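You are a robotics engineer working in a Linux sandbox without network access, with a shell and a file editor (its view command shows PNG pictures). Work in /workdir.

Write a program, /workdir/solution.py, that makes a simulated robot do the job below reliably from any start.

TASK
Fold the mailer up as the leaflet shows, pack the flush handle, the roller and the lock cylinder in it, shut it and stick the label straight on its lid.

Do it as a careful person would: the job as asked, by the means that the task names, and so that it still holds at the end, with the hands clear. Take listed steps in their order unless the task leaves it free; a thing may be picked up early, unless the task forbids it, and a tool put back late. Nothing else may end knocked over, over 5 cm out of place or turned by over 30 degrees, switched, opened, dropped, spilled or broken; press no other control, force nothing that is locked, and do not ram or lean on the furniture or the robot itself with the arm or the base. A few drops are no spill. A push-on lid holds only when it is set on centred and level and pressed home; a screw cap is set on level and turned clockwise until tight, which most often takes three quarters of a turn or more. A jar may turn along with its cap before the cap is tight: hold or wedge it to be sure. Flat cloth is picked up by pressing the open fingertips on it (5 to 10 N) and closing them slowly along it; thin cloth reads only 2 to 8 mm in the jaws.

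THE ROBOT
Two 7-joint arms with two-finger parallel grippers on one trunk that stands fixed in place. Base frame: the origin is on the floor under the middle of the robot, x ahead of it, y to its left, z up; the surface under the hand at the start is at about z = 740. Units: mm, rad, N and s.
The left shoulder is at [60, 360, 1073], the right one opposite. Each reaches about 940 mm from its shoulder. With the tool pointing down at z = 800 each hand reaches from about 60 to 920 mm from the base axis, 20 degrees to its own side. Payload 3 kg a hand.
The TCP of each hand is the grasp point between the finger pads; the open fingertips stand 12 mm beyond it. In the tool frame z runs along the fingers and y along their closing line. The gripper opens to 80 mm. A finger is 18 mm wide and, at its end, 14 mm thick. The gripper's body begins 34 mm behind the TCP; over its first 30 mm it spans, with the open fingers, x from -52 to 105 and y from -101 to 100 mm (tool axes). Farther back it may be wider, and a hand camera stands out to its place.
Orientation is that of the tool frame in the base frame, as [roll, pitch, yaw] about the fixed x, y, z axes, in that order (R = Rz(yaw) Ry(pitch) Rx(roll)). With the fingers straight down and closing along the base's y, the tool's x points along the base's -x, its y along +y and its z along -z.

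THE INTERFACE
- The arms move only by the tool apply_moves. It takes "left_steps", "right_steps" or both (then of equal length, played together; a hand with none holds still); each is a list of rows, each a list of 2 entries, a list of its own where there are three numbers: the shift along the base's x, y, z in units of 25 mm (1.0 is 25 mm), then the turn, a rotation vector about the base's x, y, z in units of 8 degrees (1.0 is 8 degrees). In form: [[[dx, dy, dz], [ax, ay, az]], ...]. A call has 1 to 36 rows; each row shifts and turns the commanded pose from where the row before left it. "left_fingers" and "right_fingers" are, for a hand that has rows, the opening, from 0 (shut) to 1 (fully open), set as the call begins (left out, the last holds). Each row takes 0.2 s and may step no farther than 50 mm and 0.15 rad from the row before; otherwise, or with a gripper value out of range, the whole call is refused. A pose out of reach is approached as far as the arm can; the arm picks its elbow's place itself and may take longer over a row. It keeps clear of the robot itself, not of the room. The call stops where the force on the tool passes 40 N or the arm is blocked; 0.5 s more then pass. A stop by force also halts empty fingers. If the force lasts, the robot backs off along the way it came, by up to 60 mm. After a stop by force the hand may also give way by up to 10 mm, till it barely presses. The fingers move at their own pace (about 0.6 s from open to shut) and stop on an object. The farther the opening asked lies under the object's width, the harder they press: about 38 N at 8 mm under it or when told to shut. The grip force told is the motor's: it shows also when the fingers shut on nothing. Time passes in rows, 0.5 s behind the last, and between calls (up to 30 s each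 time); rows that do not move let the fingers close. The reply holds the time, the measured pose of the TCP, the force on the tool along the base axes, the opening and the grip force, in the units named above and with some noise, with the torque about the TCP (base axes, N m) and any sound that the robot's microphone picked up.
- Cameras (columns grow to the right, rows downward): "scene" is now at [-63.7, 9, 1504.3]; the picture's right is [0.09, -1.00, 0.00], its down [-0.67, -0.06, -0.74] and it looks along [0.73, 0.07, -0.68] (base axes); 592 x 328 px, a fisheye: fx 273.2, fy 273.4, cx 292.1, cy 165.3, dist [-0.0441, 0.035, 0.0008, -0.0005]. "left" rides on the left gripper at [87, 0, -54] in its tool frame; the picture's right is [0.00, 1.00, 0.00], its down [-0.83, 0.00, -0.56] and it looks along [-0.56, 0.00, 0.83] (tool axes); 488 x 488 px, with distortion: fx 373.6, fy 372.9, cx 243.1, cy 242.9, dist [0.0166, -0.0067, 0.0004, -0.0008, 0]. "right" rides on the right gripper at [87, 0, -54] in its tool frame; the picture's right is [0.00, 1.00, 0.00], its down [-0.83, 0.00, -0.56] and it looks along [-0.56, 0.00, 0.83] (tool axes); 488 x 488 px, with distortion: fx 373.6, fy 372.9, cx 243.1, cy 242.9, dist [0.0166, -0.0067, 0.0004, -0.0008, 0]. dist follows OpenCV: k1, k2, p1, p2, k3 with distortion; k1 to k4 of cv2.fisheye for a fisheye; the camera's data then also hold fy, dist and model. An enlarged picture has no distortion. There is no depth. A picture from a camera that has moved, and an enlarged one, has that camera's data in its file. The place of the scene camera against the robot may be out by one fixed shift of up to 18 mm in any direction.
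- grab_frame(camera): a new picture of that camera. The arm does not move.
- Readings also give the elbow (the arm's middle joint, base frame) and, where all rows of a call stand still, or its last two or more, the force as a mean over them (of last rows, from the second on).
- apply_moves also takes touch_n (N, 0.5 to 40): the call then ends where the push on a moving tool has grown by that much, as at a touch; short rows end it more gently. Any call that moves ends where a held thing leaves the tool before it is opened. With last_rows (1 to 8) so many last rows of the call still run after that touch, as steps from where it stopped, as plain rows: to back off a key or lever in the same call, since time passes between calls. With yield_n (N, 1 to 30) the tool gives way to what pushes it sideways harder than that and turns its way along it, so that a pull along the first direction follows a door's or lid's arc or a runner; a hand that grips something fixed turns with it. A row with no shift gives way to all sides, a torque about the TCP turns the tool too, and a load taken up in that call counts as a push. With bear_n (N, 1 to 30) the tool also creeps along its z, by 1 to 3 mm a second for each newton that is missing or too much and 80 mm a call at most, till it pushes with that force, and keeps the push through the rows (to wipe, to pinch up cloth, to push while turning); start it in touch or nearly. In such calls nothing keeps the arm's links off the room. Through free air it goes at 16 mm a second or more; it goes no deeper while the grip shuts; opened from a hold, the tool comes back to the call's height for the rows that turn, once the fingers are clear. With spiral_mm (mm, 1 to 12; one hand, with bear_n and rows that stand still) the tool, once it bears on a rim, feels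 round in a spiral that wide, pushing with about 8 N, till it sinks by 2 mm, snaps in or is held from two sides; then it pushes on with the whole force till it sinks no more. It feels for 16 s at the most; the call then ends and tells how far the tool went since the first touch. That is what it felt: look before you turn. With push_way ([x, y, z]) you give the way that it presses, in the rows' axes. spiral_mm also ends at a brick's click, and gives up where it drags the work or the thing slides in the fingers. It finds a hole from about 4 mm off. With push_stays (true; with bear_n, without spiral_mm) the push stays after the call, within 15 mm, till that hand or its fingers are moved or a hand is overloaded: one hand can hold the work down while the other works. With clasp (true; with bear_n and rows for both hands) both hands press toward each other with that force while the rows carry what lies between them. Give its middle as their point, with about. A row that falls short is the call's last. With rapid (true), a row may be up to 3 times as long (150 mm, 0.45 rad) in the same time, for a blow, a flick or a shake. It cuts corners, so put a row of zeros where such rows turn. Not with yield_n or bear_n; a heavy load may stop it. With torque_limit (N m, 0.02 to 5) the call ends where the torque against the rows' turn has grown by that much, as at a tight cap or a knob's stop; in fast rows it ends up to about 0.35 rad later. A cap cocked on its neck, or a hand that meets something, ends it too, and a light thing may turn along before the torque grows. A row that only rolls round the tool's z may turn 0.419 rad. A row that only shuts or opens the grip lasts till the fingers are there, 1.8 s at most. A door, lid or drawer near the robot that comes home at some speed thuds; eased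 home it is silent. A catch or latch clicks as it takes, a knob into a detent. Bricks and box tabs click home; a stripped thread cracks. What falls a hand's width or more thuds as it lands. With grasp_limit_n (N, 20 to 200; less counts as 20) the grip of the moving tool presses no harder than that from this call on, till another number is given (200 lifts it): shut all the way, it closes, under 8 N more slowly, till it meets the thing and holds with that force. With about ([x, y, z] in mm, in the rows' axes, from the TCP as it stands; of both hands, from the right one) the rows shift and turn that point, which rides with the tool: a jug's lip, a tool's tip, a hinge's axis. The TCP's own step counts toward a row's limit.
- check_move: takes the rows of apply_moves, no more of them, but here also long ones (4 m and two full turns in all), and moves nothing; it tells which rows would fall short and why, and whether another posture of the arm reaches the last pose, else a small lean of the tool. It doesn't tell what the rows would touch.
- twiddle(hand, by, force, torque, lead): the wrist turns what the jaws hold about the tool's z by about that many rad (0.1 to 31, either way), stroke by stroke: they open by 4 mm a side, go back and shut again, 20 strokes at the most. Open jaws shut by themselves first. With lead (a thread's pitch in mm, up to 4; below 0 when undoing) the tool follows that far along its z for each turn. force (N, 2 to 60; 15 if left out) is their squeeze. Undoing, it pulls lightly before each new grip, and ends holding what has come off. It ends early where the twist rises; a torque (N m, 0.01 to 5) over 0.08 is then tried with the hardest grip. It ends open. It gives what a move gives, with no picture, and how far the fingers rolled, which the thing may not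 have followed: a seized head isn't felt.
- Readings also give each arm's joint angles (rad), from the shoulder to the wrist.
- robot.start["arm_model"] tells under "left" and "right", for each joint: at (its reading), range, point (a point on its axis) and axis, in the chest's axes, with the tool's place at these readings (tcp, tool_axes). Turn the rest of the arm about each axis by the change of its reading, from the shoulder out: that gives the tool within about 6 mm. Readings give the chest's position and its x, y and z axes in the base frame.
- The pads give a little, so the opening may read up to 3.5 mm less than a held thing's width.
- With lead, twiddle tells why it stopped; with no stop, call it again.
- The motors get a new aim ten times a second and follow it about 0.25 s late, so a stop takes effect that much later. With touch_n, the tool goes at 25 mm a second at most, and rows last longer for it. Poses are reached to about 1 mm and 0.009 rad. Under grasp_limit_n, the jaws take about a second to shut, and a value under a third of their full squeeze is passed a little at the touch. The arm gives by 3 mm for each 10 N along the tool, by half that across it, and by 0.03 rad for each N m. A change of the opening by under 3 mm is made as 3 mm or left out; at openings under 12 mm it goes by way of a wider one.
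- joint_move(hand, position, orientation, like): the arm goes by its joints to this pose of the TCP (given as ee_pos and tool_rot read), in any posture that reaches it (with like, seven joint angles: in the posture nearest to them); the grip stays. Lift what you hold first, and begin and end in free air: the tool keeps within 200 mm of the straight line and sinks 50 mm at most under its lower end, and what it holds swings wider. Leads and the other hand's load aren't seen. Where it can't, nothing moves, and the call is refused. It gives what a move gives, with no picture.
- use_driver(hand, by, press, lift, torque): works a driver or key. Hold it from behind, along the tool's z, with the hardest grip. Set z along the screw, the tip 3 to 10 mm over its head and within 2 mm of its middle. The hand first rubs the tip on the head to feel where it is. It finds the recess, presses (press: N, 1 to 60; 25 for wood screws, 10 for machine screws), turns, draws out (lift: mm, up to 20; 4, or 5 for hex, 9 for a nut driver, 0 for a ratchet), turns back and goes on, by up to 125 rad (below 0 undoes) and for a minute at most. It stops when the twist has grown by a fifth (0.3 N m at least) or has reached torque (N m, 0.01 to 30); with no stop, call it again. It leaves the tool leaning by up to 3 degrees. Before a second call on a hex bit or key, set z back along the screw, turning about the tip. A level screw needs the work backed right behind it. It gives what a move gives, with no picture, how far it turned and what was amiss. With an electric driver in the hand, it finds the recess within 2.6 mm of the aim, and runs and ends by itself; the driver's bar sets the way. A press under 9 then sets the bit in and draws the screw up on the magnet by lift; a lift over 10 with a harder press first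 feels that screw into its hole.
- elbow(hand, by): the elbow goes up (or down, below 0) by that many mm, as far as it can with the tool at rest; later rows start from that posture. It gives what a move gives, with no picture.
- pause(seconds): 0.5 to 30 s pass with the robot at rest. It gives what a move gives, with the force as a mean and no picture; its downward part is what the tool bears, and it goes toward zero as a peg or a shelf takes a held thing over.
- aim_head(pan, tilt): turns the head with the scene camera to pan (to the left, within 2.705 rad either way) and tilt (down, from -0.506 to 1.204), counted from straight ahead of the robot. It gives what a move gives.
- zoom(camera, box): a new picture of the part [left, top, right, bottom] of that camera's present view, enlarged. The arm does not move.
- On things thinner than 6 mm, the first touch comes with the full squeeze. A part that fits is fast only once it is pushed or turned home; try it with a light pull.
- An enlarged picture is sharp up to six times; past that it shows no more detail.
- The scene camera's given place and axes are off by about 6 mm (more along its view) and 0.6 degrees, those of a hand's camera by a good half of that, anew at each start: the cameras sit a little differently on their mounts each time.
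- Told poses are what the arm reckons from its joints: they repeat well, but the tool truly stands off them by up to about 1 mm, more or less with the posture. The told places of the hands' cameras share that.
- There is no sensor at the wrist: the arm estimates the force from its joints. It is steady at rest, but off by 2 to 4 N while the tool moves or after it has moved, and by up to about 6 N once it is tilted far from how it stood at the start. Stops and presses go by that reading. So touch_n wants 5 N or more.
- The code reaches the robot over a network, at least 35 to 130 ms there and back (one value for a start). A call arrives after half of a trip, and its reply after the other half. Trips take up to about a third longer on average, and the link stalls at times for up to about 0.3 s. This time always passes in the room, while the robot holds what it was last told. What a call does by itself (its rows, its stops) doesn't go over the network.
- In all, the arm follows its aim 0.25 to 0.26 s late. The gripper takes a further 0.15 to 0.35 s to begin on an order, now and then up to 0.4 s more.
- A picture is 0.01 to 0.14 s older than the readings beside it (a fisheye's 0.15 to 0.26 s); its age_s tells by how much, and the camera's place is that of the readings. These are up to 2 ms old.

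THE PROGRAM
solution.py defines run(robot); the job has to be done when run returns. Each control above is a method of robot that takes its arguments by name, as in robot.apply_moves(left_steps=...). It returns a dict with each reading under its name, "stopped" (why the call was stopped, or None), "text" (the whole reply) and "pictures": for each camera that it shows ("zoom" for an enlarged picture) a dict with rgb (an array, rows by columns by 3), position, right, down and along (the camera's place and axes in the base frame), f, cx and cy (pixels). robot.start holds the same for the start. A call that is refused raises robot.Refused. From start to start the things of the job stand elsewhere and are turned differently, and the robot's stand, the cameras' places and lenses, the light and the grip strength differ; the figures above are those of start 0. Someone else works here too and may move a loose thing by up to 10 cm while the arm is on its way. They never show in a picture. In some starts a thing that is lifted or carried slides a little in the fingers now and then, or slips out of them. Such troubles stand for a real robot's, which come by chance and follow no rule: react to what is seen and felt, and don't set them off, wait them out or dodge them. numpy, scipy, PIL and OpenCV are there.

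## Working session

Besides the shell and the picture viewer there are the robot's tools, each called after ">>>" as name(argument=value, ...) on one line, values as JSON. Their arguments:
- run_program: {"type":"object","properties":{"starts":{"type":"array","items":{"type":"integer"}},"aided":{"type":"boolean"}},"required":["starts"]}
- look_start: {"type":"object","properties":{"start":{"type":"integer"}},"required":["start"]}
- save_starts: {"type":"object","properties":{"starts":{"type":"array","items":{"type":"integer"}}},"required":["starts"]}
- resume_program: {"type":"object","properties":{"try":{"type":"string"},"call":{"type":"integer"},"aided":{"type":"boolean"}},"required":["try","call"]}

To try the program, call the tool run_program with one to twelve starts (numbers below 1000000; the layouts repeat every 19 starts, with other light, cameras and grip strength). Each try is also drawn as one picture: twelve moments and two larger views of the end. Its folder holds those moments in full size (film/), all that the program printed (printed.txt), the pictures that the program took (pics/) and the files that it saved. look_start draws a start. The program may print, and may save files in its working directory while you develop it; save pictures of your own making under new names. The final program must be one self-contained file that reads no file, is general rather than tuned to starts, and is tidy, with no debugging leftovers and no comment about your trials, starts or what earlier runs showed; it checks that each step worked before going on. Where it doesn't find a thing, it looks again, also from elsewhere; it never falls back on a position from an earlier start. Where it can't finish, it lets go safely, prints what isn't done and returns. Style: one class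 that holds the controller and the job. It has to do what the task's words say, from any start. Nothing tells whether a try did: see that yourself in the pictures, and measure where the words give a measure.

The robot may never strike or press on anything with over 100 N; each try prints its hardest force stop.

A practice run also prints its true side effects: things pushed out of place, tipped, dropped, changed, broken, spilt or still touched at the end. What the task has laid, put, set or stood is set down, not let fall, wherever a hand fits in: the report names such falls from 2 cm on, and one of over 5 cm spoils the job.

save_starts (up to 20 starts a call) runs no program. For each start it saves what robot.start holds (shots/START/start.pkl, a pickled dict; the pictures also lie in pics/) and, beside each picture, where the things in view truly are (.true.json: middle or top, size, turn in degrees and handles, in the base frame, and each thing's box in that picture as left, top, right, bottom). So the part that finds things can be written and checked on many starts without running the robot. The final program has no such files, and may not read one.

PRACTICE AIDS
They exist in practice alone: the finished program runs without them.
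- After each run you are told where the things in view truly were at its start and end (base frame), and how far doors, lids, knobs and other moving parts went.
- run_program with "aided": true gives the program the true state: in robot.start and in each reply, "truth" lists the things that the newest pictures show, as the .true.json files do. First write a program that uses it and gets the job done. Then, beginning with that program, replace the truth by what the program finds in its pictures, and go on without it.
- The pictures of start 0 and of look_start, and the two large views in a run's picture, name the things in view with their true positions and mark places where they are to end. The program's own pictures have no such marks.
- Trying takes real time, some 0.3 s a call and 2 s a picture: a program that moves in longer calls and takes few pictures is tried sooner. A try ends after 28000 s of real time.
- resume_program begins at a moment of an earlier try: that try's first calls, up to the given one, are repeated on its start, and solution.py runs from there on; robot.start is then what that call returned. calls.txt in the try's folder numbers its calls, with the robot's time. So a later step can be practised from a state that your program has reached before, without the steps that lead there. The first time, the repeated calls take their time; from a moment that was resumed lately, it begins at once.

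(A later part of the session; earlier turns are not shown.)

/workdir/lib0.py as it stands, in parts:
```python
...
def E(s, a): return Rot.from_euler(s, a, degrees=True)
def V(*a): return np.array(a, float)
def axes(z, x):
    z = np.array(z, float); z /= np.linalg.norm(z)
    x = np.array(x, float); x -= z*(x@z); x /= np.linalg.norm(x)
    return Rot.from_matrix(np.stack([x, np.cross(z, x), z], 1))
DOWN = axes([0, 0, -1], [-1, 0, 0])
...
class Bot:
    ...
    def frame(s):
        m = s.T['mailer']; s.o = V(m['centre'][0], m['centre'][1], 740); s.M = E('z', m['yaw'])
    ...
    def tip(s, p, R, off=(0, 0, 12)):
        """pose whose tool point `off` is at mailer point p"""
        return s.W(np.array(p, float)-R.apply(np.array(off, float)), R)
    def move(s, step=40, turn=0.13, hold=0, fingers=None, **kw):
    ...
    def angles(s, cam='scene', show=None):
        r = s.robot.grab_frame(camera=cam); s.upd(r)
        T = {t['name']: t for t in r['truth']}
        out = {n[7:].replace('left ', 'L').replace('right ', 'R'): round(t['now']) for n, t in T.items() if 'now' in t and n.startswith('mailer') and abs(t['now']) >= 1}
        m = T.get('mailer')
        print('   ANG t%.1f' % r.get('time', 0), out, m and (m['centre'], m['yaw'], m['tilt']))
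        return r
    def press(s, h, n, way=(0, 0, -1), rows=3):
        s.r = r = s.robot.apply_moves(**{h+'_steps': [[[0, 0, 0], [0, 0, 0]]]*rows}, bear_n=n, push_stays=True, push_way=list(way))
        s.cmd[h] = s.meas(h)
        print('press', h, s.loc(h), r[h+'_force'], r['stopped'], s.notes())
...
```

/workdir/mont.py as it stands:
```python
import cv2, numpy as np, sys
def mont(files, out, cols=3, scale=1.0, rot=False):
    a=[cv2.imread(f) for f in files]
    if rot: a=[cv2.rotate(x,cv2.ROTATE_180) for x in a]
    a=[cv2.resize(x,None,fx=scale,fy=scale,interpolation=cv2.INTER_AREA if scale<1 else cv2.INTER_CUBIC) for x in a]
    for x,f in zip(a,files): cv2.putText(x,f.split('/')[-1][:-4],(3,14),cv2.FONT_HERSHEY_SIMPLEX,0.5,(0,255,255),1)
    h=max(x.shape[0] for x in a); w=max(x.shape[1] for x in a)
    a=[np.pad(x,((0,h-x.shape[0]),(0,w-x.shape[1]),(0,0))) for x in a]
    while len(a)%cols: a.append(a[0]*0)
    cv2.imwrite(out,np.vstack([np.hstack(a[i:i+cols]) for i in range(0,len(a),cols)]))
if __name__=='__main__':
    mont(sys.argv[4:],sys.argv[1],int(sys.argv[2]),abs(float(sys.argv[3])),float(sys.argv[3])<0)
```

>>> run_program(starts=[10], aided=true)

```text
start 10: the program ran to its end; ended at 30 s after 16 calls; force stops 0; side effects: sp box is still touched; picture: runs/012_start10/film.png
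truly, at the start (base frame, mm): mailer middle [531.0, -124.0, 741.0], turned -86.0 degrees; flush handle middle [750.0, 133.0, 748.0], turned 94.0 degrees; mailer inside top [535.0, -124.0, 743.0], turned -86.0 degrees; roller middle [375.0, 151.0, 748.0], turned 123.0 degrees; lock cylinder middle [467.0, 181.0, 747.0], turned -46.0 degrees; label middle [656.0, -441.0, 815.0], turned -95.0 degrees; mailer right outer wall middle [541.0, -262.0, 741.0], turned to -0.0 degrees (shut 90.0, open 0.0); mailer right front ear middle [456.0, -259.0, 741.0], turned to -0.0 degrees (shut 90.0, open 0.0); mailer right wall top middle [543.0, -295.0, 741.0], turned to 0.0 degrees (shut 90.0, open 0.0); mailer front wall middle [446.0, -130.0, 741.0], turned to 0.0 degrees (shut 90.0, open 0.0); mailer right inner wall middle [545.0, -327.0, 741.0], turned to 0.0 degrees (shut 90.0, open 0.0); mailer right back ear middle [625.0, -248.0, 741.0], turned to 0.0 degrees (shut 90.0, open 0.0); mailer back wall middle [617.0, -118.0, 741.0], turned to -0.0 degrees (shut 90.0, open 0.0); mailer right lid wing middle [710.0, -231.0, 741.0], turned to 0.0 degrees (shut 90.0, open 0.0); mailer lid middle [701.0, -113.0, 741.0], turned to -0.0 degrees (shut 90.0, open 0.0); mailer left front ear middle [438.0, 0.0, 741.0], turned to -0.0 degrees (shut 90.0, open 0.0)
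truly, at the end (base frame, mm): mailer middle [532.0, -124.0, 741.0], turned -86.0 degrees; flush handle middle [750.0, 133.0, 748.0], turned 94.0 degrees; mailer inside top [536.0, -124.0, 743.0], turned -86.0 degrees; roller middle [375.0, 151.0, 748.0], turned 123.0 degrees; lock cylinder middle [467.0, 181.0, 747.0], turned -46.0 degrees; label middle [656.0, -441.0, 815.0], turned -95.0 degrees; mailer right outer wall middle [541.0, -262.0, 742.0], turned to 0.1 degrees (shut 90.0, open 0.0); mailer right wall top middle [544.0, -295.0, 742.0], turned to -0.0 degrees (shut 90.0, open 0.0); mailer right front ear middle [456.0, -260.0, 742.0], turned to 0.1 degrees (shut 90.0, open 0.0); mailer right inner wall middle [546.0, -327.0, 742.0], turned to -0.0 degrees (shut 90.0, open 0.0); mailer left inner wall middle [518.0, 78.0, 745.0], turned to -1.6 degrees (shut 90.0, open 0.0); mailer back wall middle [618.0, -118.0, 741.0], turned to 0.0 degrees (shut 90.0, open 0.0); mailer front wall middle [446.0, -130.0, 742.0], turned to 0.0 degrees (shut 90.0, open 0.0); mailer left wall top middle [520.0, 46.0, 742.0], turned to 7.3 degrees (shut 90.0, open 0.0); mailer left outer wall middle [523.0, 13.0, 742.0], turned to 0.1 degrees (shut 90.0, open 0.0); mailer left front ear middle [439.0, 0.0, 742.0], turned to -0.0 degrees (shut 90.0, open 0.0)
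truly, parts that move: mailer right outer wall turns from 90 (shut) to 0 (open) degrees: -0 at the start, -0 to 0.1 on the way, 0.1 at the end; mailer right front ear turns from 90 (shut) to 0 (open) degrees: -0 at the start, -0 to 0.1 on the way, 0.1 at the end; mailer right wall top turns from 90 (shut) to 0 (open) degrees: 0 at the start, 0 to 0 on the way, -0 at the end; mailer front wall turns from 90 (shut) to 0 (open) degrees: 0 at the start, 0 to 0 on the way, 0 at the end; mailer right inner wall turns from 90 (shut) to 0 (open) degrees: 0 at the start, 0 to 0 on the way, -0 at the end; mailer right back ear turns from 90 (shut) to 0 (open) degrees: 0 at the start, 0 to 0.1 on the way, 0.1 at the end; mailer back wall turns from 90 (shut) to 0 (open) degrees: -0 at the start, -0 to -0 on the way, 0 at the end; mailer right lid wing turns from 90 (shut) to 0 (open) degrees: 0 at the start, 0 to 0 on the way, 0 at the end
press right [84.3  1.4  5.4] [-3.3, 1.0, 21.3] None 
t7.9 l p[-250.2   -0.9    0.4] e[-0.2 -1.   0.4] F[-0.2 -2.8  0.7] o0.0  
t9.1 l p[-244.2   -0.5    0.4] e[-1.4 -0.6  0.4] F[-4.4 -1.9  2.5] o0.0  
t12.1 l p[-234.5   -0.4   40.2] e[-2.3 -0.4  0.2] F[-5.1 -0.2  0.6] o0.0  
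   ANG t0.0 {'Linner wall': 13, 'Lwall top': 14, 'Louter wall': 6} ([532.0, -124.0, 741.0], -86.0, 0)
t15.2 l p[-209.6   -0.5   73.3] e[-0.4 -0.5  0.3] F[-2.2 -1.3  0.6] o0.0  
   ANG t0.0 {'Linner wall': -2, 'Lwall top': 7} ([532.0, -124.0, 741.0], -86.0, 0)
t18.2 l p[-179.3   -1.1   98.8] e[-0.3 -1.1  0.5] F[-1.5  0.3  0.7] o0.0  
   ANG t0.0 {'Linner wall': -2, 'Lwall top': 7} ([532.0, -124.0, 741.0], -86.0, 0)
t19.7 l p[-255.3   -1.2  100.1] e[-0.3 -1.2  0.1] F[-1.8 -0.8  0.1] o0.0  
   ANG t0.0 {'Linner wall': -2, 'Lwall top': 7} ([532.0, -124.0, 741.0], -86.0, 0)
   ANG t0.0 {'Linner wall': -2, 'Lwall top': 7} ([532.0, -124.0, 741.0], -86.0, 0)
```

```bash
cd /workdir; cat > exp.py <<'EOF'
def run(robot):
    b = Bot(robot); b.frame(); b.quiet = True
    Rh = E('y', 15)*axes([0, 0, -1], [1, 0, 0])
    Rl = axes([0, 0, -1], [-1, 0, 0])
    b.move(right=b.tip([70, 0, 150], Rh), left=b.tip([-170, -85, 150], Rl), fingers={'left': 0, 'right': 70})
    b.move(right=b.tip([70, 0, 10], Rh), left=b.tip([-170, -85, 5], Rl))
    b.move(right=b.tip([70, 0, 4], Rh), step=3)
    b.press('right', 24)
    b.quiet = False
    b.move(left=b.tip([-170, -78, 0.], Rl), hold=2)
    def arc(q):
        L = 54
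        return b.tip([-108.3-8-L*np.cos(np.radians(q)), -57.5-14+4, L*np.sin(np.radians(q))], Rl)
    b.move(left=arc(0), hold=2)
    prev = 0
    for a in (20, 40, 60):
        b.move(left=[arc(q) for q in np.linspace(prev, a, 11)[1:]], step=5, hold=2); prev = a
        b.angles()
    b.move(left=b.tip([-143, -85, 47], Rl), hold=2); b.angles()
    robot.pause(seconds=10); b.angles()
    Rp = E('y', -30)*axes([0, 0, -1], [1, 0, 0])
    b.quiet = True
    b.move(left=[b.tip([-220, -100, 80], Rl), b.tip([-250, -100, 150], Rp), b.tip([-260, 0, 100], Rp), b.tip([-230, 0, 30], Rp)])
    b.quiet = False
    for x in (-135, -118, -100, -85):
        b.move(left=b.tip([x, 0, 35], Rp), step=8, hold=2); b.angles()
        b.move(left=b.tip([-165, 0, 30], Rp), step=8, hold=2); b.angles()
EOF
cat lib0.py exp.py > solution.py
```

```text
(no output)
```

>>> run_program(starts=[10], aided=true)

```text
start 10: the program ran to its end; ended at 60 s after 33 calls; force stops 0; side effects: sp box is still touched; picture: runs/013_start10/film.png
truly, at the start (base frame, mm): mailer middle [531.0, -124.0, 741.0], turned -86.0 degrees; flush handle middle [750.0, 133.0, 748.0], turned 94.0 degrees; mailer inside top [535.0, -124.0, 743.0], turned -86.0 degrees; roller middle [375.0, 151.0, 748.0], turned 123.0 degrees; lock cylinder middle [467.0, 181.0, 747.0], turned -46.0 degrees; label middle [656.0, -441.0, 815.0], turned -95.0 degrees; mailer right outer wall middle [541.0, -262.0, 741.0], turned to -0.0 degrees (shut 90.0, open 0.0); mailer right front ear middle [456.0, -259.0, 741.0], turned to -0.0 degrees (shut 90.0, open 0.0); mailer right wall top middle [543.0, -295.0, 741.0], turned to 0.0 degrees (shut 90.0, open 0.0); mailer front wall middle [446.0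, -130.0, 741.0], turned to 0.0 degrees (shut 90.0, open 0.0); mailer right inner wall middle [545.0, -327.0, 741.0], turned to 0.0 degrees (shut 90.0, open 0.0); mailer right back ear middle [625.0, -248.0, 741.0], turned to 0.0 degrees (shut 90.0, open 0.0); mailer back wall middle [617.0, -118.0, 741.0], turned to -0.0 degrees (shut 90.0, open 0.0); mailer right lid wing middle [710.0, -231.0, 741.0], turned to 0.0 degrees (shut 90.0, open 0.0); mailer lid middle [701.0, -113.0, 741.0], turned to -0.0 degrees (shut 90.0, open 0.0); mailer left front ear middle [438.0, 0.0, 741.0], turned to -0.0 degrees (shut 90.0, open 0.0)
truly, at the end (base frame, mm): mailer middle [533.0, -124.0, 741.0], turned -86.0 degrees; flush handle middle [750.0, 133.0, 748.0], turned 94.0 degrees; mailer inside top [537.0, -124.0, 743.0], turned -86.0 degrees; roller middle [375.0, 151.0, 748.0], turned 123.0 degrees; lock cylinder middle [467.0, 181.0, 747.0], turned -46.0 degrees; label middle [656.0, -441.0, 815.0], turned -95.0 degrees; mailer left wall top middle [522.0, 46.0, 742.0], turned to -0.0 degrees (shut 90.0, open 0.0); mailer left inner wall middle [520.0, 79.0, 743.0], turned to -0.0 degrees (shut 90.0, open 0.0); mailer left outer wall middle [524.0, 14.0, 742.0], turned to 0.8 degrees (shut 90.0, open 0.0); mailer right outer wall middle [542.0, -262.0, 742.0], turned to 0.0 degrees (shut 90.0, open 0.0); mailer left front ear middle [440.0, 0.0, 742.0], turned to -0.0 degrees (shut 90.0, open 0.0); mailer right front ear middle [457.0, -259.0, 742.0], turned to 0.0 degrees (shut 90.0, open 0.0); mailer left back ear middle [609.0, 11.0, 742.0], turned to -0.0 degrees (shut 90.0, open 0.0); mailer back wall middle [619.0, -118.0, 741.0], turned to 0.0 degrees (shut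 90.0, open 0.0); mailer front wall middle [447.0, -130.0, 742.0], turned to 0.0 degrees (shut 90.0, open 0.0); mailer right inner wall middle [546.0, -327.0, 742.0], turned to -0.0 degrees (shut 90.0, open 0.0)
truly, parts that move: mailer right outer wall turns from 90 (shut) to 0 (open) degrees: -0 at the start, -0 to -0 on the way, 0 at the end; mailer right front ear turns from 90 (shut) to 0 (open) degrees: -0 at the start, -0 to -0 on the way, 0 at the end; mailer right wall top turns from 90 (shut) to 0 (open) degrees: 0 at the start, 0 to 0 on the way, -0 at the end; mailer front wall turns from 90 (shut) to 0 (open) degrees: 0 at the start, 0 to 0 on the way, 0 at the end; mailer right inner wall turns from 90 (shut) to 0 (open) degrees: 0 at the start, 0 to 0 on the way, -0 at the end; mailer right back ear turns from 90 (shut) to 0 (open) degrees: 0 at the start, 0 to 0 on the way, 0 at the end; mailer back wall turns from 90 (shut) to 0 (open) degrees: -0 at the start, -0 to -0 on the way, 0 at the end; mailer right lid wing turns from 90 (shut) to 0 (open) degrees: 0 at the start, 0 to 0 on the way, 0 at the end
press right [70.2  0.7  5.2] [-6.2, -0.3, 24.9] None 
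t7.9 l p[-170.7  -78.9    0.4] e[-0.7 -1.   0.4] F[-1.3 -2.2  1.7] o0.0  
t9.1 l p[-170.8  -69.7    0.1] e[-0.5 -2.3  0.1] F[-1.1 -3.5  2.3] o0.0  
t12.1 l p[-167.2  -68.4   18.8] e[-0.1 -0.9  0.3] F[-0.4 -1.2  0. ] o0.0  
   ANG t0.0 {} ([532.0, -124.0, 741.0], -86.0, 0)
t15.2 l p[-157.9  -68.2   34.9] e[-0.3 -0.7  0.2] F[-0.5  0.6 -0.9] o0.0  
   ANG t0.0 {} ([532.0, -124.0, 741.0], -86.0, 0)
t18.2 l p[-143.6  -68.7   46.8] e[-0.3 -1.2  0. ] F[-1.1 -0.5  0.7] o0.0  
   ANG t0.0 {} ([533.0, -124.0, 741.0], -86.0, 0)
t19.5 l p[-143.4  -86.1   47.3] e[-0.5 -1.1  0.3] F[ 0.1 -0.2  0.7] o0.0  
   ANG t0.0 {} ([533.0, -124.0, 741.0], -86.0, 0)
   ANG t0.0 {} ([533.0, -124.0, 741.0], -86.0, 0)
t40.8 l p[-134.3   -0.4   34. ] e[ 0.6 -0.4 -1. ] F[-1.4  0.6 -0.1] o0.0  
   ANG t0.0 {} ([533.0, -124.0, 741.0], -86.0, 0)
t42.7 l p[-164.9   -0.3   29.1] e[ 0.1 -0.3 -0.9] F[-0.  -0.1  1.7] o0.0  
   ANG t0.0 {} ([533.0, -124.0, 741.0], -86.0, 0)
t44.9 l p[-117.4   -0.9   33.6] e[ 0.5 -0.9 -1.4] F[-1.9 -0.1 -0.6] o0.0  
   ANG t0.0 {} ([533.0, -124.0, 741.0], -86.0, 0)
t47.2 l p[-164.6   -0.6   28.9] e[ 0.3 -0.6 -1.1] F[ 1.6 -0.9 -0.1] o0.0  
   ANG t0.0 {} ([533.0, -124.0, 741.0], -86.0, 0)
t50.0 l p[-99.8  -0.3  34.5] e[ 0.1 -0.3 -0.5] F[ 0.3 -2.1 -2.7] o0.0  
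   ANG t0.0 {} ([533.0, -124.0, 741.0], -86.0, 0)
t52.9 l p[-164.8   -0.3   29.4] e[ 0.2 -0.4 -0.6] F[ 0.9  0.  -0.3] o0.0  
   ANG t0.0 {} ([533.0, -124.0, 741.0], -86.0, 0)
t56.2 l p[-84.   -0.9  34.6] e[ 0.9 -0.9 -0.4] F[-1.3  1.2  0.5] o0.0  
   ANG t0.0 {} ([533.0, -124.0, 741.0], -86.0, 0)
t59.4 l p[-164.4   -0.4   28.9] e[ 0.6 -0.4 -1.1] F[-1.2  0.6 -0.9] o0.0  
   ANG t0.0 {} ([533.0, -124.0, 741.0], -86.0, 0)
```

```bash
cd /workdir; cat > exp.py <<'EOF'
def run(robot):
    b = Bot(robot); b.frame(); b.quiet = True
    b.move(right=(V(450, -250, 1050), DOWN), left=(V(450, 230, 1000), DOWN), fingers={'left': 0})
    b.move(right=(V(450, 30, 960), E('z', 90)*E('y', -56)*DOWN))
    for yaw in (0, 90):
        b.move(left=(V(450, 230, 1000), E('z', -yaw)*DOWN))
        robot.zoom(camera='right', box=[203, 290, 283, 370])
    b.move(right=(V(450, -200, 1000), DOWN))
    Rh = E('y', 15)*axes([0, 0, -1], [1, 0, 0])
    Rl = axes([0, 0, -1], [-1, 0, 0])
    X = -75
    b.move(right=b.tip([60, 10, 150], Rh), left=b.tip([X, -140, 150], Rl), fingers={'left': 0, 'right': 50})
    b.move(right=b.tip([60, 10, 10], Rh), left=b.tip([X, -140, 5], Rl))
    b.move(right=b.tip([60, 10, 4], Rh), step=3)
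    b.press('right', 28)
    b.quiet = False
    b.move(left=b.tip([X, -135, 0.], Rl), hold=2)
    def arc(q):
        L = 52.5
        return b.tip([X, -56.5-14-L*np.cos(np.radians(q)), 57*np.sin(np.radians(q))], Rl)
    b.move(left=arc(0), step=3, hold=2)
    prev = 0
    for a in (15, 30, 45, 60):
        b.move(left=[arc(q) for q in np.linspace(prev, a, 11)[1:]], step=5, hold=2); prev = a
        b.angles()
    b.move(left=b.tip([X, -135, 47], Rl), step=3, hold=2); b.angles()
    robot.pause(seconds=10); b.angles()
EOF
cat lib0.py exp.py > solution.py
```

```text
(no output)
```

>>> run_program(starts=[10], aided=true)

```text
start 10: the program ran to its end; ended at 49 s after 25 calls; force stops 1, the hardest at 40 N; side effects: sp box is still touched; picture: runs/014_start10/film.png
truly, at the start (base frame, mm): mailer middle [531.0, -124.0, 741.0], turned -86.0 degrees; flush handle middle [750.0, 133.0, 748.0], turned 94.0 degrees; mailer inside top [535.0, -124.0, 743.0], turned -86.0 degrees; roller middle [375.0, 151.0, 748.0], turned 123.0 degrees; lock cylinder middle [467.0, 181.0, 747.0], turned -46.0 degrees; label middle [656.0, -441.0, 815.0], turned -95.0 degrees; mailer right outer wall middle [541.0, -262.0, 741.0], turned to -0.0 degrees (shut 90.0, open 0.0); mailer right front ear middle [456.0, -259.0, 741.0], turned to -0.0 degrees (shut 90.0, open 0.0); mailer right wall top middle [543.0, -295.0, 741.0], turned to 0.0 degrees (shut 90.0, open 0.0); mailer front wall middle [446.0, -130.0, 741.0], turned to 0.0 degrees (shut 90.0, open 0.0); mailer right inner wall middle [545.0, -327.0, 741.0], turned to 0.0 degrees (shut 90.0, open 0.0); mailer right back ear middle [625.0, -248.0, 741.0], turned to 0.0 degrees (shut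 90.0, open 0.0); mailer back wall middle [617.0, -118.0, 741.0], turned to -0.0 degrees (shut 90.0, open 0.0); mailer right lid wing middle [710.0, -231.0, 741.0], turned to 0.0 degrees (shut 90.0, open 0.0); mailer lid middle [701.0, -113.0, 741.0], turned to -0.0 degrees (shut 90.0, open 0.0); mailer left front ear middle [438.0, 0.0, 741.0], turned to -0.0 degrees (shut 90.0, open 0.0)
truly, at the end (base frame, mm): mailer middle [535.0, -124.0, 741.0], turned -87.0 degrees; flush handle middle [750.0, 133.0, 748.0], turned 94.0 degrees; mailer inside top [539.0, -124.0, 743.0], turned -87.0 degrees; roller middle [375.0, 151.0, 748.0], turned 123.0 degrees; lock cylinder middle [467.0, 181.0, 747.0], turned -46.0 degrees; label middle [656.0, -441.0, 815.0], turned -95.0 degrees; mailer right outer wall middle [541.0, -262.0, 742.0], turned to 0.0 degrees (shut 90.0, open 0.0); mailer left front ear middle [445.0, 1.0, 742.0], turned to 0.0 degrees (shut 90.0, open 0.0); mailer back wall middle [621.0, -120.0, 741.0], turned to 0.0 degrees (shut 90.0, open 0.0); mailer front wall middle [449.0, -128.0, 742.0], turned to 1.3 degrees (shut 90.0, open 0.0); mailer right wall top middle [543.0, -295.0, 742.0], turned to -0.0 degrees (shut 90.0, open 0.0); mailer right front ear middle [456.0, -258.0, 742.0], turned to 0.0 degrees (shut 90.0, open 0.0); mailer right inner wall middle [544.0, -327.0, 742.0], turned to -0.0 degrees (shut 90.0, open 0.0); mailer left outer wall middle [529.0, 13.0, 742.0], turned to 0.0 degrees (shut 90.0, open 0.0); mailer lid middle [705.0, -117.0, 742.0], turned to -0.0 degrees (shut 90.0, open 0.0); mailer left wall top middle [527.0, 46.0, 742.0], turned to -0.0 degrees (shut 90.0, open 0.0)
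truly, parts that move: mailer right outer wall turns from 90 (shut) to 0 (open) degrees: -0 at the start, -0 to -0 on the way, 0 at the end; mailer right front ear turns from 90 (shut) to 0 (open) degrees: -0 at the start, -0 to -0 on the way, 0 at the end; mailer right wall top turns from 90 (shut) to 0 (open) degrees: 0 at the start, 0 to 0 on the way, -0 at the end; mailer front wall turns from 90 (shut) to 0 (open) degrees: 0 at the start, 0 to 1.3 on the way, 1.3 at the end; mailer right inner wall turns from 90 (shut) to 0 (open) degrees: 0 at the start, 0 to 0 on the way, -0 at the end; mailer right back ear turns from 90 (shut) to 0 (open) degrees: 0 at the start, 0 to 0 on the way, 0 at the end; mailer back wall turns from 90 (shut) to 0 (open) degrees: -0 at the start, -0 to -0 on the way, 0 at the end; mailer right lid wing turns from 90 (shut) to 0 (open) degrees: 0 at the start, 0 to 0 on the way, 0 at the end
press right [58.6  9.8  5.3] [-9.7, -2.1, 28.8] None 
t20.8 l p[ -75.3 -134.8    0.7] e[-0.3  0.2  0.7] F[-0.5 -0.6 -0.5] o0.0  
t22.4 l p[ -75.5 -126.7    1.3] e[-0.5 -3.6  1.3] F[ 0.1  0.2 -1. ] o0.0 stopped in row 6 (right hand): the force on the tool passed its limit at 40 N (the readings are from after the stop); the commanded pose is now the measured one 
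t25.4 l p[ -74.7 -121.2   14.2] e[ 0.3  0.  -0.6] F[-1.  -1.5 -0.5] o0.0  
   ANG t0.0 {'front wall': 1} ([535.0, -124.0, 741.0], -87.0, 0)
t28.4 l p[ -74.3 -116.    27.8] e[ 0.6 -0.  -0.7] F[ 0.  -1.  -0.1] o0.0  
   ANG t0.0 {'front wall': 1} ([535.0, -124.0, 741.0], -87.0, 0)
t31.5 l p[ -74.6 -107.8   40. ] e[ 0.4 -0.1 -0.3] F[-0.2 -2.3  0. ] o0.0  
   ANG t0.0 {'front wall': 1} ([535.0, -124.0, 741.0], -87.0, 0)
t34.5 l p[-74.7 -96.6  48.9] e[ 0.3  0.2 -0.5] F[-1.1 -0.8 -0.3] o0.0  
   ANG t0.0 {'front wall': 1} ([535.0, -124.0, 741.0], -87.0, 0)
t38.2 l p[ -74.7 -134.6   46.7] e[ 0.2  0.5 -0.3] F[-1.4 -1.5 -1. ] o0.0  
   ANG t0.0 {'front wall': 1} ([535.0, -124.0, 741.0], -87.0, 0)
   ANG t0.0 {'front wall': 1} ([535.0, -124.0, 741.0], -87.0, 0)
```

```bash
cd /workdir; d=$(ls -d runs/* | tail -1); python3 mont.py v/a.png 2 1 $d/pics/*zoom.png
```

```text
(no output)
```

View /workdir/v/a.png

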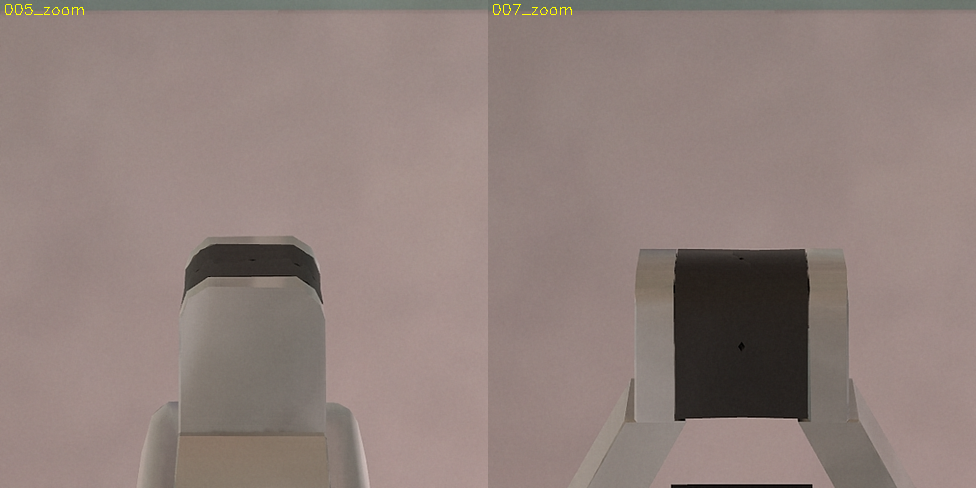

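```bash
cd /workdir; cat > exp.py <<'EOF'
def run(robot):
    b = Bot(robot); b.frame(); b.quiet = True
    Rh = E('y', 15)*axes([0, 0, -1], [1, 0, 0])
    Rl = E('x', 4)*axes([0, 0, -1], [-1, 0, 0])
    X = -75
    pad = (0, -40, 12)
    b.move(right=b.tip([60, 10, 150], Rh), left=b.tip([X, -125, 150], Rl, pad), fingers={'left': 80, 'right': 60})
    b.move(right=b.tip([60, 10, 10], Rh), left=b.tip([X, -125, 6], Rl, pad))
    b.move(right=b.tip([60, 10, 4], Rh), step=3)
    b.press('right', 21)
    b.quiet = False
    b.move(left=b.tip([X, -121, 1.], Rl, pad), hold=2)
    def arc(q, L=54): return b.tip([X, -56.5-L*np.cos(np.radians(q)), 1+56*np.sin(np.radians(q))], Rl, pad)
    b.move(left=arc(0), step=3, hold=2)
    prev = 0
    for a in (15, 30, 45, 60):
        b.move(left=[arc(q) for q in np.linspace(prev, a, 11)[1:]], step=5, hold=2); prev = a
        b.angles()
    b.move(left=b.tip([X, -115, 40], Rl, pad), step=3, hold=2); b.angles()
    robot.pause(seconds=10); b.angles()
    for y, z in ((-58, 40), (-43, 35), (-30, 30)):
        b.move(left=b.tip([X, y, z], Rl, pad), step=5, hold=2); b.angles()
        b.move(left=b.tip([X, y-35, z], Rl, pad), step=5, hold=2); b.angles()
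    robot.pause(seconds=20); b.angles()
EOF
cat lib0.py exp.py > solution.py
```

```text
(no output)
```

>>> run_program(starts=[10], aided=true)

```text
start 10: the program ran to its end; ended at 63 s after 32 calls; force stops 1, the hardest at 40 N; side effects: sp box is still touched; picture: runs/015_start10/film.png
truly, at the start (base frame, mm): mailer middle [531.0, -124.0, 741.0], turned -86.0 degrees; flush handle middle [750.0, 133.0, 748.0], turned 94.0 degrees; mailer inside top [535.0, -124.0, 743.0], turned -86.0 degrees; roller middle [375.0, 151.0, 748.0], turned 123.0 degrees; lock cylinder middle [467.0, 181.0, 747.0], turned -46.0 degrees; label middle [656.0, -441.0, 815.0], turned -95.0 degrees; mailer right outer wall middle [541.0, -262.0, 741.0], turned to -0.0 degrees (shut 90.0, open 0.0); mailer right front ear middle [456.0, -259.0, 741.0], turned to -0.0 degrees (shut 90.0, open 0.0); mailer right wall top middle [543.0, -295.0, 741.0], turned to 0.0 degrees (shut 90.0, open 0.0); mailer front wall middle [446.0, -130.0, 741.0], turned to 0.0 degrees (shut 90.0, open 0.0); mailer right inner wall middle [545.0, -327.0, 741.0], turned to 0.0 degrees (shut 90.0, open 0.0); mailer right back ear middle [625.0, -248.0, 741.0], turned to 0.0 degrees (shut 90.0, open 0.0); mailer back wall middle [617.0, -118.0, 741.0], turned to -0.0 degrees (shut 90.0, open 0.0); mailer right lid wing middle [710.0, -231.0, 741.0], turned to 0.0 degrees (shut 90.0, open 0.0); mailer lid middle [701.0, -113.0, 741.0], turned to -0.0 degrees (shut 90.0, open 0.0); mailer left front ear middle [438.0, 0.0, 741.0], turned to -0.0 degrees (shut 90.0, open 0.0)
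truly, at the end (base frame, mm): mailer middle [535.0, -124.0, 741.0], turned -87.0 degrees; flush handle middle [750.0, 133.0, 748.0], turned 94.0 degrees; mailer inside top [539.0, -124.0, 743.0], turned -87.0 degrees; roller middle [375.0, 151.0, 748.0], turned 123.0 degrees; lock cylinder middle [467.0, 181.0, 747.0], turned -46.0 degrees; label middle [656.0, -441.0, 815.0], turned -95.0 degrees; mailer left front ear middle [444.0, 1.0, 742.0], turned to 0.0 degrees (shut 90.0, open 0.0); mailer front wall middle [449.0, -129.0, 741.0], turned to 0.0 degrees (shut 90.0, open 0.0); mailer right outer wall middle [542.0, -262.0, 742.0], turned to 0.0 degrees (shut 90.0, open 0.0); mailer back wall middle [621.0, -120.0, 741.0], turned to 0.0 degrees (shut 90.0, open 0.0); mailer left outer wall middle [528.0, 14.0, 742.0], turned to 0.0 degrees (shut 90.0, open 0.0); mailer right wall top middle [544.0, -295.0, 742.0], turned to -0.0 degrees (shut 90.0, open 0.0); mailer right front ear middle [457.0, -258.0, 742.0], turned to 0.0 degrees (shut 90.0, open 0.0); mailer left wall top middle [526.0, 46.0, 742.0], turned to 0.0 degrees (shut 90.0, open 0.0); mailer right inner wall middle [545.0, -327.0, 742.0], turned to -0.0 degrees (shut 90.0, open 0.0); mailer left inner wall middle [524.0, 79.0, 742.0], turned to 0.0 degrees (shut 90.0, open 0.0)
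truly, parts that move: mailer right outer wall turns from 90 (shut) to 0 (open) degrees: -0 at the start, -0 to -0 on the way, 0 at the end; mailer right front ear turns from 90 (shut) to 0 (open) degrees: -0 at the start, -0 to -0 on the way, 0 at the end; mailer right wall top turns from 90 (shut) to 0 (open) degrees: 0 at the start, 0 to 0 on the way, -0 at the end; mailer front wall turns from 90 (shut) to 0 (open) degrees: 0 at the start, 0 to 0 on the way, 0 at the end; mailer right inner wall turns from 90 (shut) to 0 (open) degrees: 0 at the start, 0 to 0 on the way, -0 at the end; mailer right back ear turns from 90 (shut) to 0 (open) degrees: 0 at the start, 0 to 0 on the way, 0 at the end; mailer back wall turns from 90 (shut) to 0 (open) degrees: -0 at the start, -0 to -0 on the way, 0 at the end; mailer right lid wing turns from 90 (shut) to 0 (open) degrees: 0 at the start, 0 to 0 on the way, 0 at the end
 3.6] e[ 0.  -1.7 -0.2] F[-0.9 -0.4  1.2] o80.0 stopped in row 6 (right hand): the force on the tool passed its limit at 40 N (the readings are from after the stop); the commanded pose is now the measured one 
t12.9 l p[-74.9 -69.2  14.9] e[ 0.1 -0.4 -3.4] F[ 0.1  0.5 -1.3] o80.0  
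   ANG t0.0 {} ([535.0, -124.0, 741.0], -87.0, 0)
t16.0 l p[-74.9 -69.2  15. ] e[  0.1  -5.7 -16.8] F[ 0.1  0.4 -1.2] o80.0  
   ANG t0.0 {} ([535.0, -124.0, 741.0], -87.0, 0)
t19.1 l p[-74.9 -69.1  15. ] e[  0.1 -14.2 -28.4] F[ 0.1  0.5 -1.3] o80.0  
   ANG t0.0 {} ([535.0, -124.0, 741.0], -87.0, 0)
t22.1 l p[-74.9 -69.1  15. ] e[  0.1 -25.4 -37.3] F[ 0.2  0.5 -1.3] o80.0  
   ANG t0.0 {} ([535.0, -124.0, 741.0], -87.0, 0)
t25.4 l p[ -74.6 -101.3    5.3] e[  0.4 -26.1 -37.5] F[ 0.3 -1.7  0. ] o80.0  
   ANG t0.0 {} ([535.0, -124.0, 741.0], -87.0, 0)
   ANG t0.0 {} ([535.0, -124.0, 741.0], -87.0, 0)
t38.3 l p[-74.6 -68.9   5.8] e[  0.5 -50.7 -37. ] F[-0.8 -1.1 -1.3] o80.0  left hand out of reach, approached as far as the arm can: row 8 (row 8: the arm would meet the other arm; short by 5.0 mm and 0.0 rad)
   ANG t0.0 {} ([535.0, -124.0, 741.0], -87.0, 0)
t39.1 l p[-74.6 -68.9   5.9] e[  0.5 -15.7 -36.9] F[-0.9 -1.1 -1.2] o80.0  left hand out of reach, approached as far as the arm can: row 1 (row 1: the arm would meet the other arm; short by 4.0 mm and 0.0 rad)
   ANG t0.0 {} ([535.0, -124.0, 741.0], -87.0, 0)
t40.0 l p[-74.6 -68.9   5.8] e[  0.5 -65.7 -32. ] F[-1.  -1.  -1.2] o80.0  left hand out of reach, approached as far as the arm can: row 1 (row 1: the arm would meet the other arm; short by 5.0 mm and 0.0 rad)
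   ANG t0.0 {} ([535.0, -124.0, 741.0], -87.0, 0)
t40.9 l p[-74.6 -68.9   5.9] e[  0.5 -30.7 -31.9] F[-0.9 -1.  -1.2] o80.0  left hand out of reach, approached as far as the arm can: row 1 (row 1: the arm would meet the other arm; short by 5.0 mm and 0.0 rad)
   ANG t0.0 {} ([535.0, -124.0, 741.0], -87.0, 0)
t41.8 l p[-74.6 -68.9   5.9] e[  0.5 -78.7 -26.9] F[-0.9 -1.  -1.2] o80.0  left hand out of reach, approached as far as the arm can: row 1 (row 1: the arm would meet the other arm; short by 5.0 mm and 0.0 rad)
   ANG t0.0 {} ([535.0, -124.0, 741.0], -87.0, 0)
t42.6 l p[-74.6 -68.9   5.9] e[  0.5 -43.7 -26.9] F[-0.8 -1.1 -1.1] o80.0  left hand out of reach, approached as far as the arm can: row 1 (row 1: the arm would meet the other arm; short by 5.0 mm and 0.0 rad)
   ANG t0.0 {} ([535.0, -124.0, 741.0], -87.0, 0)
   ANG t0.0 {} ([535.0, -124.0, 741.0], -87.0, 0)
```

```bash
cd /workdir; head -5 runs/015_start10/printed.txt | cut -c1-200; cat > exp.py <<'EOF'
def run(robot):
    b = Bot(robot); b.frame(); b.quiet = True
    b.move(right=(V(450, -300, 1050), DOWN), left=(V(450, 230, 900), DOWN), fingers={'left': 0})
    b.move(right=(V(450, -170, 1000), E('z', 90)*E('y', -56)*DOWN))
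    for yaw in (0, 90, 180):
        b.move(left=(V(450, 230, 900), E('z', -yaw)*DOWN))
        robot.zoom(camera='right', box=[114, 114, 374, 374])
    b.move(right=(V(450, -250, 900), DOWN))
    def chk(h, p, R):
        c = b.cmd[h]
        r = robot.check_move(**{h+'_steps': [[((p-c[0])/25).tolist(), (np.degrees((R*c[1].inv()).as_rotvec())/8).tolist()]]})
        return r
    for yl in (-90, 0, 90):
        b.move(left=(V(450, 130, 850), E('z', yl)*DOWN))
        for yr in (-90, 0, 90):
            b.move(right=(V(450, -250, 850), E('z', yr)*DOWN))
            r = chk('right', V(450, 130, 850), E('z', yr)*DOWN)
            print(yl, yr, r['text'][:250].replace('\n', ' '))
    print(r.keys())
EOF
cat lib0.py exp.py > solution.py
```

```text
press right [60.3 10.7  5.2] [-2.9, 0.1, 20.5] None 
t8.1 l p[-75.  -81.6   3.7] e[ 0.1 -0.4 -0.1] F[-0.6 -1.8  1.7] o80.0  
t9.7 l p[-75.  -72.4   3.6] e[ 0.  -1.7 -0.2] F[-0.9 -0.4  1.2] o80.0 stopped in row 6 (right hand): the force on the tool passed its limit at 40 N (the readings are from after the stop); the commande
t12.9 l p[-74.9 -69.2  14.9] e[ 0.1 -0.4 -3.4] F[ 0.1  0.5 -1.3] o80.0  
   ANG t0.0 {} ([535.0, -124.0, 741.0], -87.0, 0)
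```

>>> run_program(starts=[10], aided=true)

```text
start 10: the program ran to its end; ended at 60 s after 30 calls; force stops 0; side effects: none; picture: runs/016_start10/film.png
truly, at the start (base frame, mm): mailer middle [531.0, -124.0, 741.0], turned -86.0 degrees; flush handle middle [750.0, 133.0, 748.0], turned 94.0 degrees; mailer inside top [535.0, -124.0, 743.0], turned -86.0 degrees; roller middle [375.0, 151.0, 748.0], turned 123.0 degrees; lock cylinder middle [467.0, 181.0, 747.0], turned -46.0 degrees; label middle [656.0, -441.0, 815.0], turned -95.0 degrees; mailer right outer wall middle [541.0, -262.0, 741.0], turned to -0.0 degrees (shut 90.0, open 0.0); mailer right front ear middle [456.0, -259.0, 741.0], turned to -0.0 degrees (shut 90.0, open 0.0); mailer right wall top middle [543.0, -295.0, 741.0], turned to 0.0 degrees (shut 90.0, open 0.0); mailer front wall middle [446.0, -130.0, 741.0], turned to 0.0 degrees (shut 90.0, open 0.0); mailer right inner wall middle [545.0, -327.0, 741.0], turned to 0.0 degrees (shut 90.0, open 0.0); mailer right back ear middle [625.0, -248.0, 741.0], turned to 0.0 degrees (shut 90.0, open 0.0); mailer back wall middle [617.0, -118.0, 741.0], turned to -0.0 degrees (shut 90.0, open 0.0); mailer right lid wing middle [710.0, -231.0, 741.0], turned to 0.0 degrees (shut 90.0, open 0.0); mailer lid middle [701.0, -113.0, 741.0], turned to -0.0 degrees (shut 90.0, open 0.0); mailer left front ear middle [438.0, 0.0, 741.0], turned to -0.0 degrees (shut 90.0, open 0.0)
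truly, at the end (base frame, mm): mailer middle [531.0, -124.0, 741.0], turned -86.0 degrees; flush handle middle [750.0, 133.0, 748.0], turned 94.0 degrees; mailer inside top [535.0, -124.0, 743.0], turned -86.0 degrees; roller middle [375.0, 151.0, 748.0], turned 123.0 degrees; lock cylinder middle [467.0, 181.0, 747.0], turned -46.0 degrees; mailer right front ear middle [456.0, -259.0, 741.0], turned to -0.0 degrees (shut 90.0, open 0.0); mailer left inner wall middle [518.0, 79.0, 741.0], turned to 0.0 degrees (shut 90.0, open 0.0); mailer right outer wall middle [541.0, -262.0, 741.0], turned to -0.0 degrees (shut 90.0, open 0.0); mailer right wall top middle [543.0, -295.0, 741.0], turned to 0.0 degrees (shut 90.0, open 0.0); mailer left wall top middle [520.0, 46.0, 741.0], turned to 0.0 degrees (shut 90.0, open 0.0); mailer front wall middle [446.0, -130.0, 741.0], turned to 0.0 degrees (shut 90.0, open 0.0); mailer right inner wall middle [545.0, -327.0, 741.0], turned to 0.0 degrees (shut 90.0, open 0.0); mailer left front ear middle [438.0, 0.0, 741.0], turned to -0.0 degrees (shut 90.0, open 0.0); mailer left outer wall middle [522.0, 14.0, 741.0], turned to -0.0 degrees (shut 90.0, open 0.0); mailer right back ear middle [625.0, -248.0, 741.0], turned to 0.0 degrees (shut 90.0, open 0.0); mailer left back ear middle [607.0, 11.0, 741.0], turned to 0.0 degrees (shut 90.0, open 0.0)
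truly, parts that move: mailer right outer wall turns from 90 (shut) to 0 (open) degrees: -0 at the start, -0 to -0 on the way, -0 at the end; mailer right front ear turns from 90 (shut) to 0 (open) degrees: -0 at the start, -0 to -0 on the way, -0 at the end; mailer right wall top turns from 90 (shut) to 0 (open) degrees: 0 at the start, 0 to 0 on the way, 0 at the end; mailer front wall turns from 90 (shut) to 0 (open) degrees: 0 at the start, 0 to 0 on the way, 0 at the end; mailer right inner wall turns from 90 (shut) to 0 (open) degrees: 0 at the start, 0 to 0 on the way, 0 at the end; mailer right back ear turns from 90 (shut) to 0 (open) degrees: 0 at the start, 0 to 0 on the way, 0 at the end; mailer back wall turns from 90 (shut) to 0 (open) degrees: -0 at the start, -0 to -0 on the way, -0 at the end; mailer right lid wing turns from 90 (shut) to 0 (open) degrees: 0 at the start, 0 to 0 on the way, 0 at the end
-90 -90 right hand would fall short: row 1 (row 1: the arm would meet the other arm; short by 162.0 mm and 0.0 rad; no clear posture reaches the last pose from here)
-90 0 right hand would fall short: row 1 (row 1: the arm would meet the other arm; short by 95.0 mm and 0.0 rad; no clear posture reaches the last pose from here)
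-90 90 right hand would fall short: row 1 (row 1: the arm would meet the other arm; short by 95.0 mm and 0.0 rad; no clear posture reaches the last pose from here)
0 -90 right hand would fall short: row 1 (row 1: the arm would meet the other arm; short by 169.0 mm and 0.0 rad; no clear posture reaches the last pose from here)
0 0 right hand would fall short: row 1 (row 1: the arm would meet the other arm; short by 95.0 mm and 0.0 rad; no clear posture reaches the last pose from here)
0 90 right hand would fall short: row 1 (row 1: the arm would meet the other arm; short by 94.0 mm and 0.0 rad; no clear posture reaches the last pose from here)
90 -90 right hand would fall short: row 1 (row 1: the arm would meet the other arm; short by 174.0 mm and 0.0 rad; no clear posture reaches the last pose from here)
90 0 right hand would fall short: row 1 (row 1: the arm would meet the other arm; short by 95.0 mm and 0.0 rad; no clear posture reaches the last pose from here)
90 90 right hand would fall short: row 1 (row 1: the arm would meet the other arm; short by 95.0 mm and 0.0 rad; no clear posture reaches the last pose from here)
dict_keys(['stopped', 'text', 'right hand would fall short', 'truth', 'pictures'])
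```

```bash
cd /workdir; d=$(ls -d runs/* | tail -1); python3 mont.py v/a.png 3 -1 $d/pics/*zoom.png
```

```text
(no output)
```

View /workdir/v/a.png

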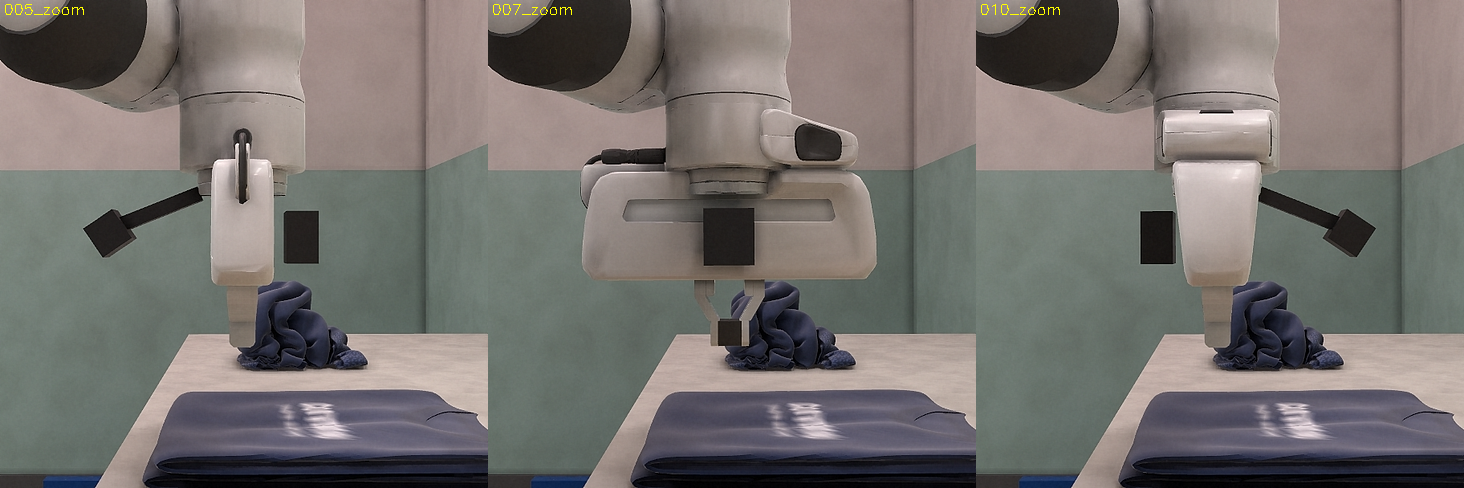

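```bash
cd /workdir; ls runs/015_start10/film runs/015_start10/pics | tr '\n' ' '; python3 -c "
import cv2,glob
f=sorted(glob.glob('runs/015_start10/pics/*scene.png'))[-1]
a=cv2.imread(f)[40:300,150:480]
cv2.imwrite('v/a.png',cv2.resize(a,None,fx=3,fy=3,interpolation=cv2.INTER_CUBIC))"
```

```text
runs/015_start10/film: 00_0s.png 01_13s.png 02_13s.png 03_19s.png 04_25s.png 05_36s.png 06_38s.png 07_39s.png 08_41s.png 09_43s.png 10_63s.png 11_63s.png  runs/015_start10/pics: 000_left.json 000_left.png 000_right.json 000_right.png 000_scene.json 000_scene.png 010_scene.json 010_scene.png 012_scene.json 012_scene.png 014_scene.json 014_scene.png 016_scene.json 016_scene.png 018_scene.json 018_scene.png 021_scene.json 021_scene.png 023_scene.json 023_scene.png 025_scene.json 025_scene.png 027_scene.json 027_scene.png 029_scene.json 029_scene.png 031_scene.json 031_scene.png 033_scene.json 033_scene.png 036_scene.json 036_scene.png 
```

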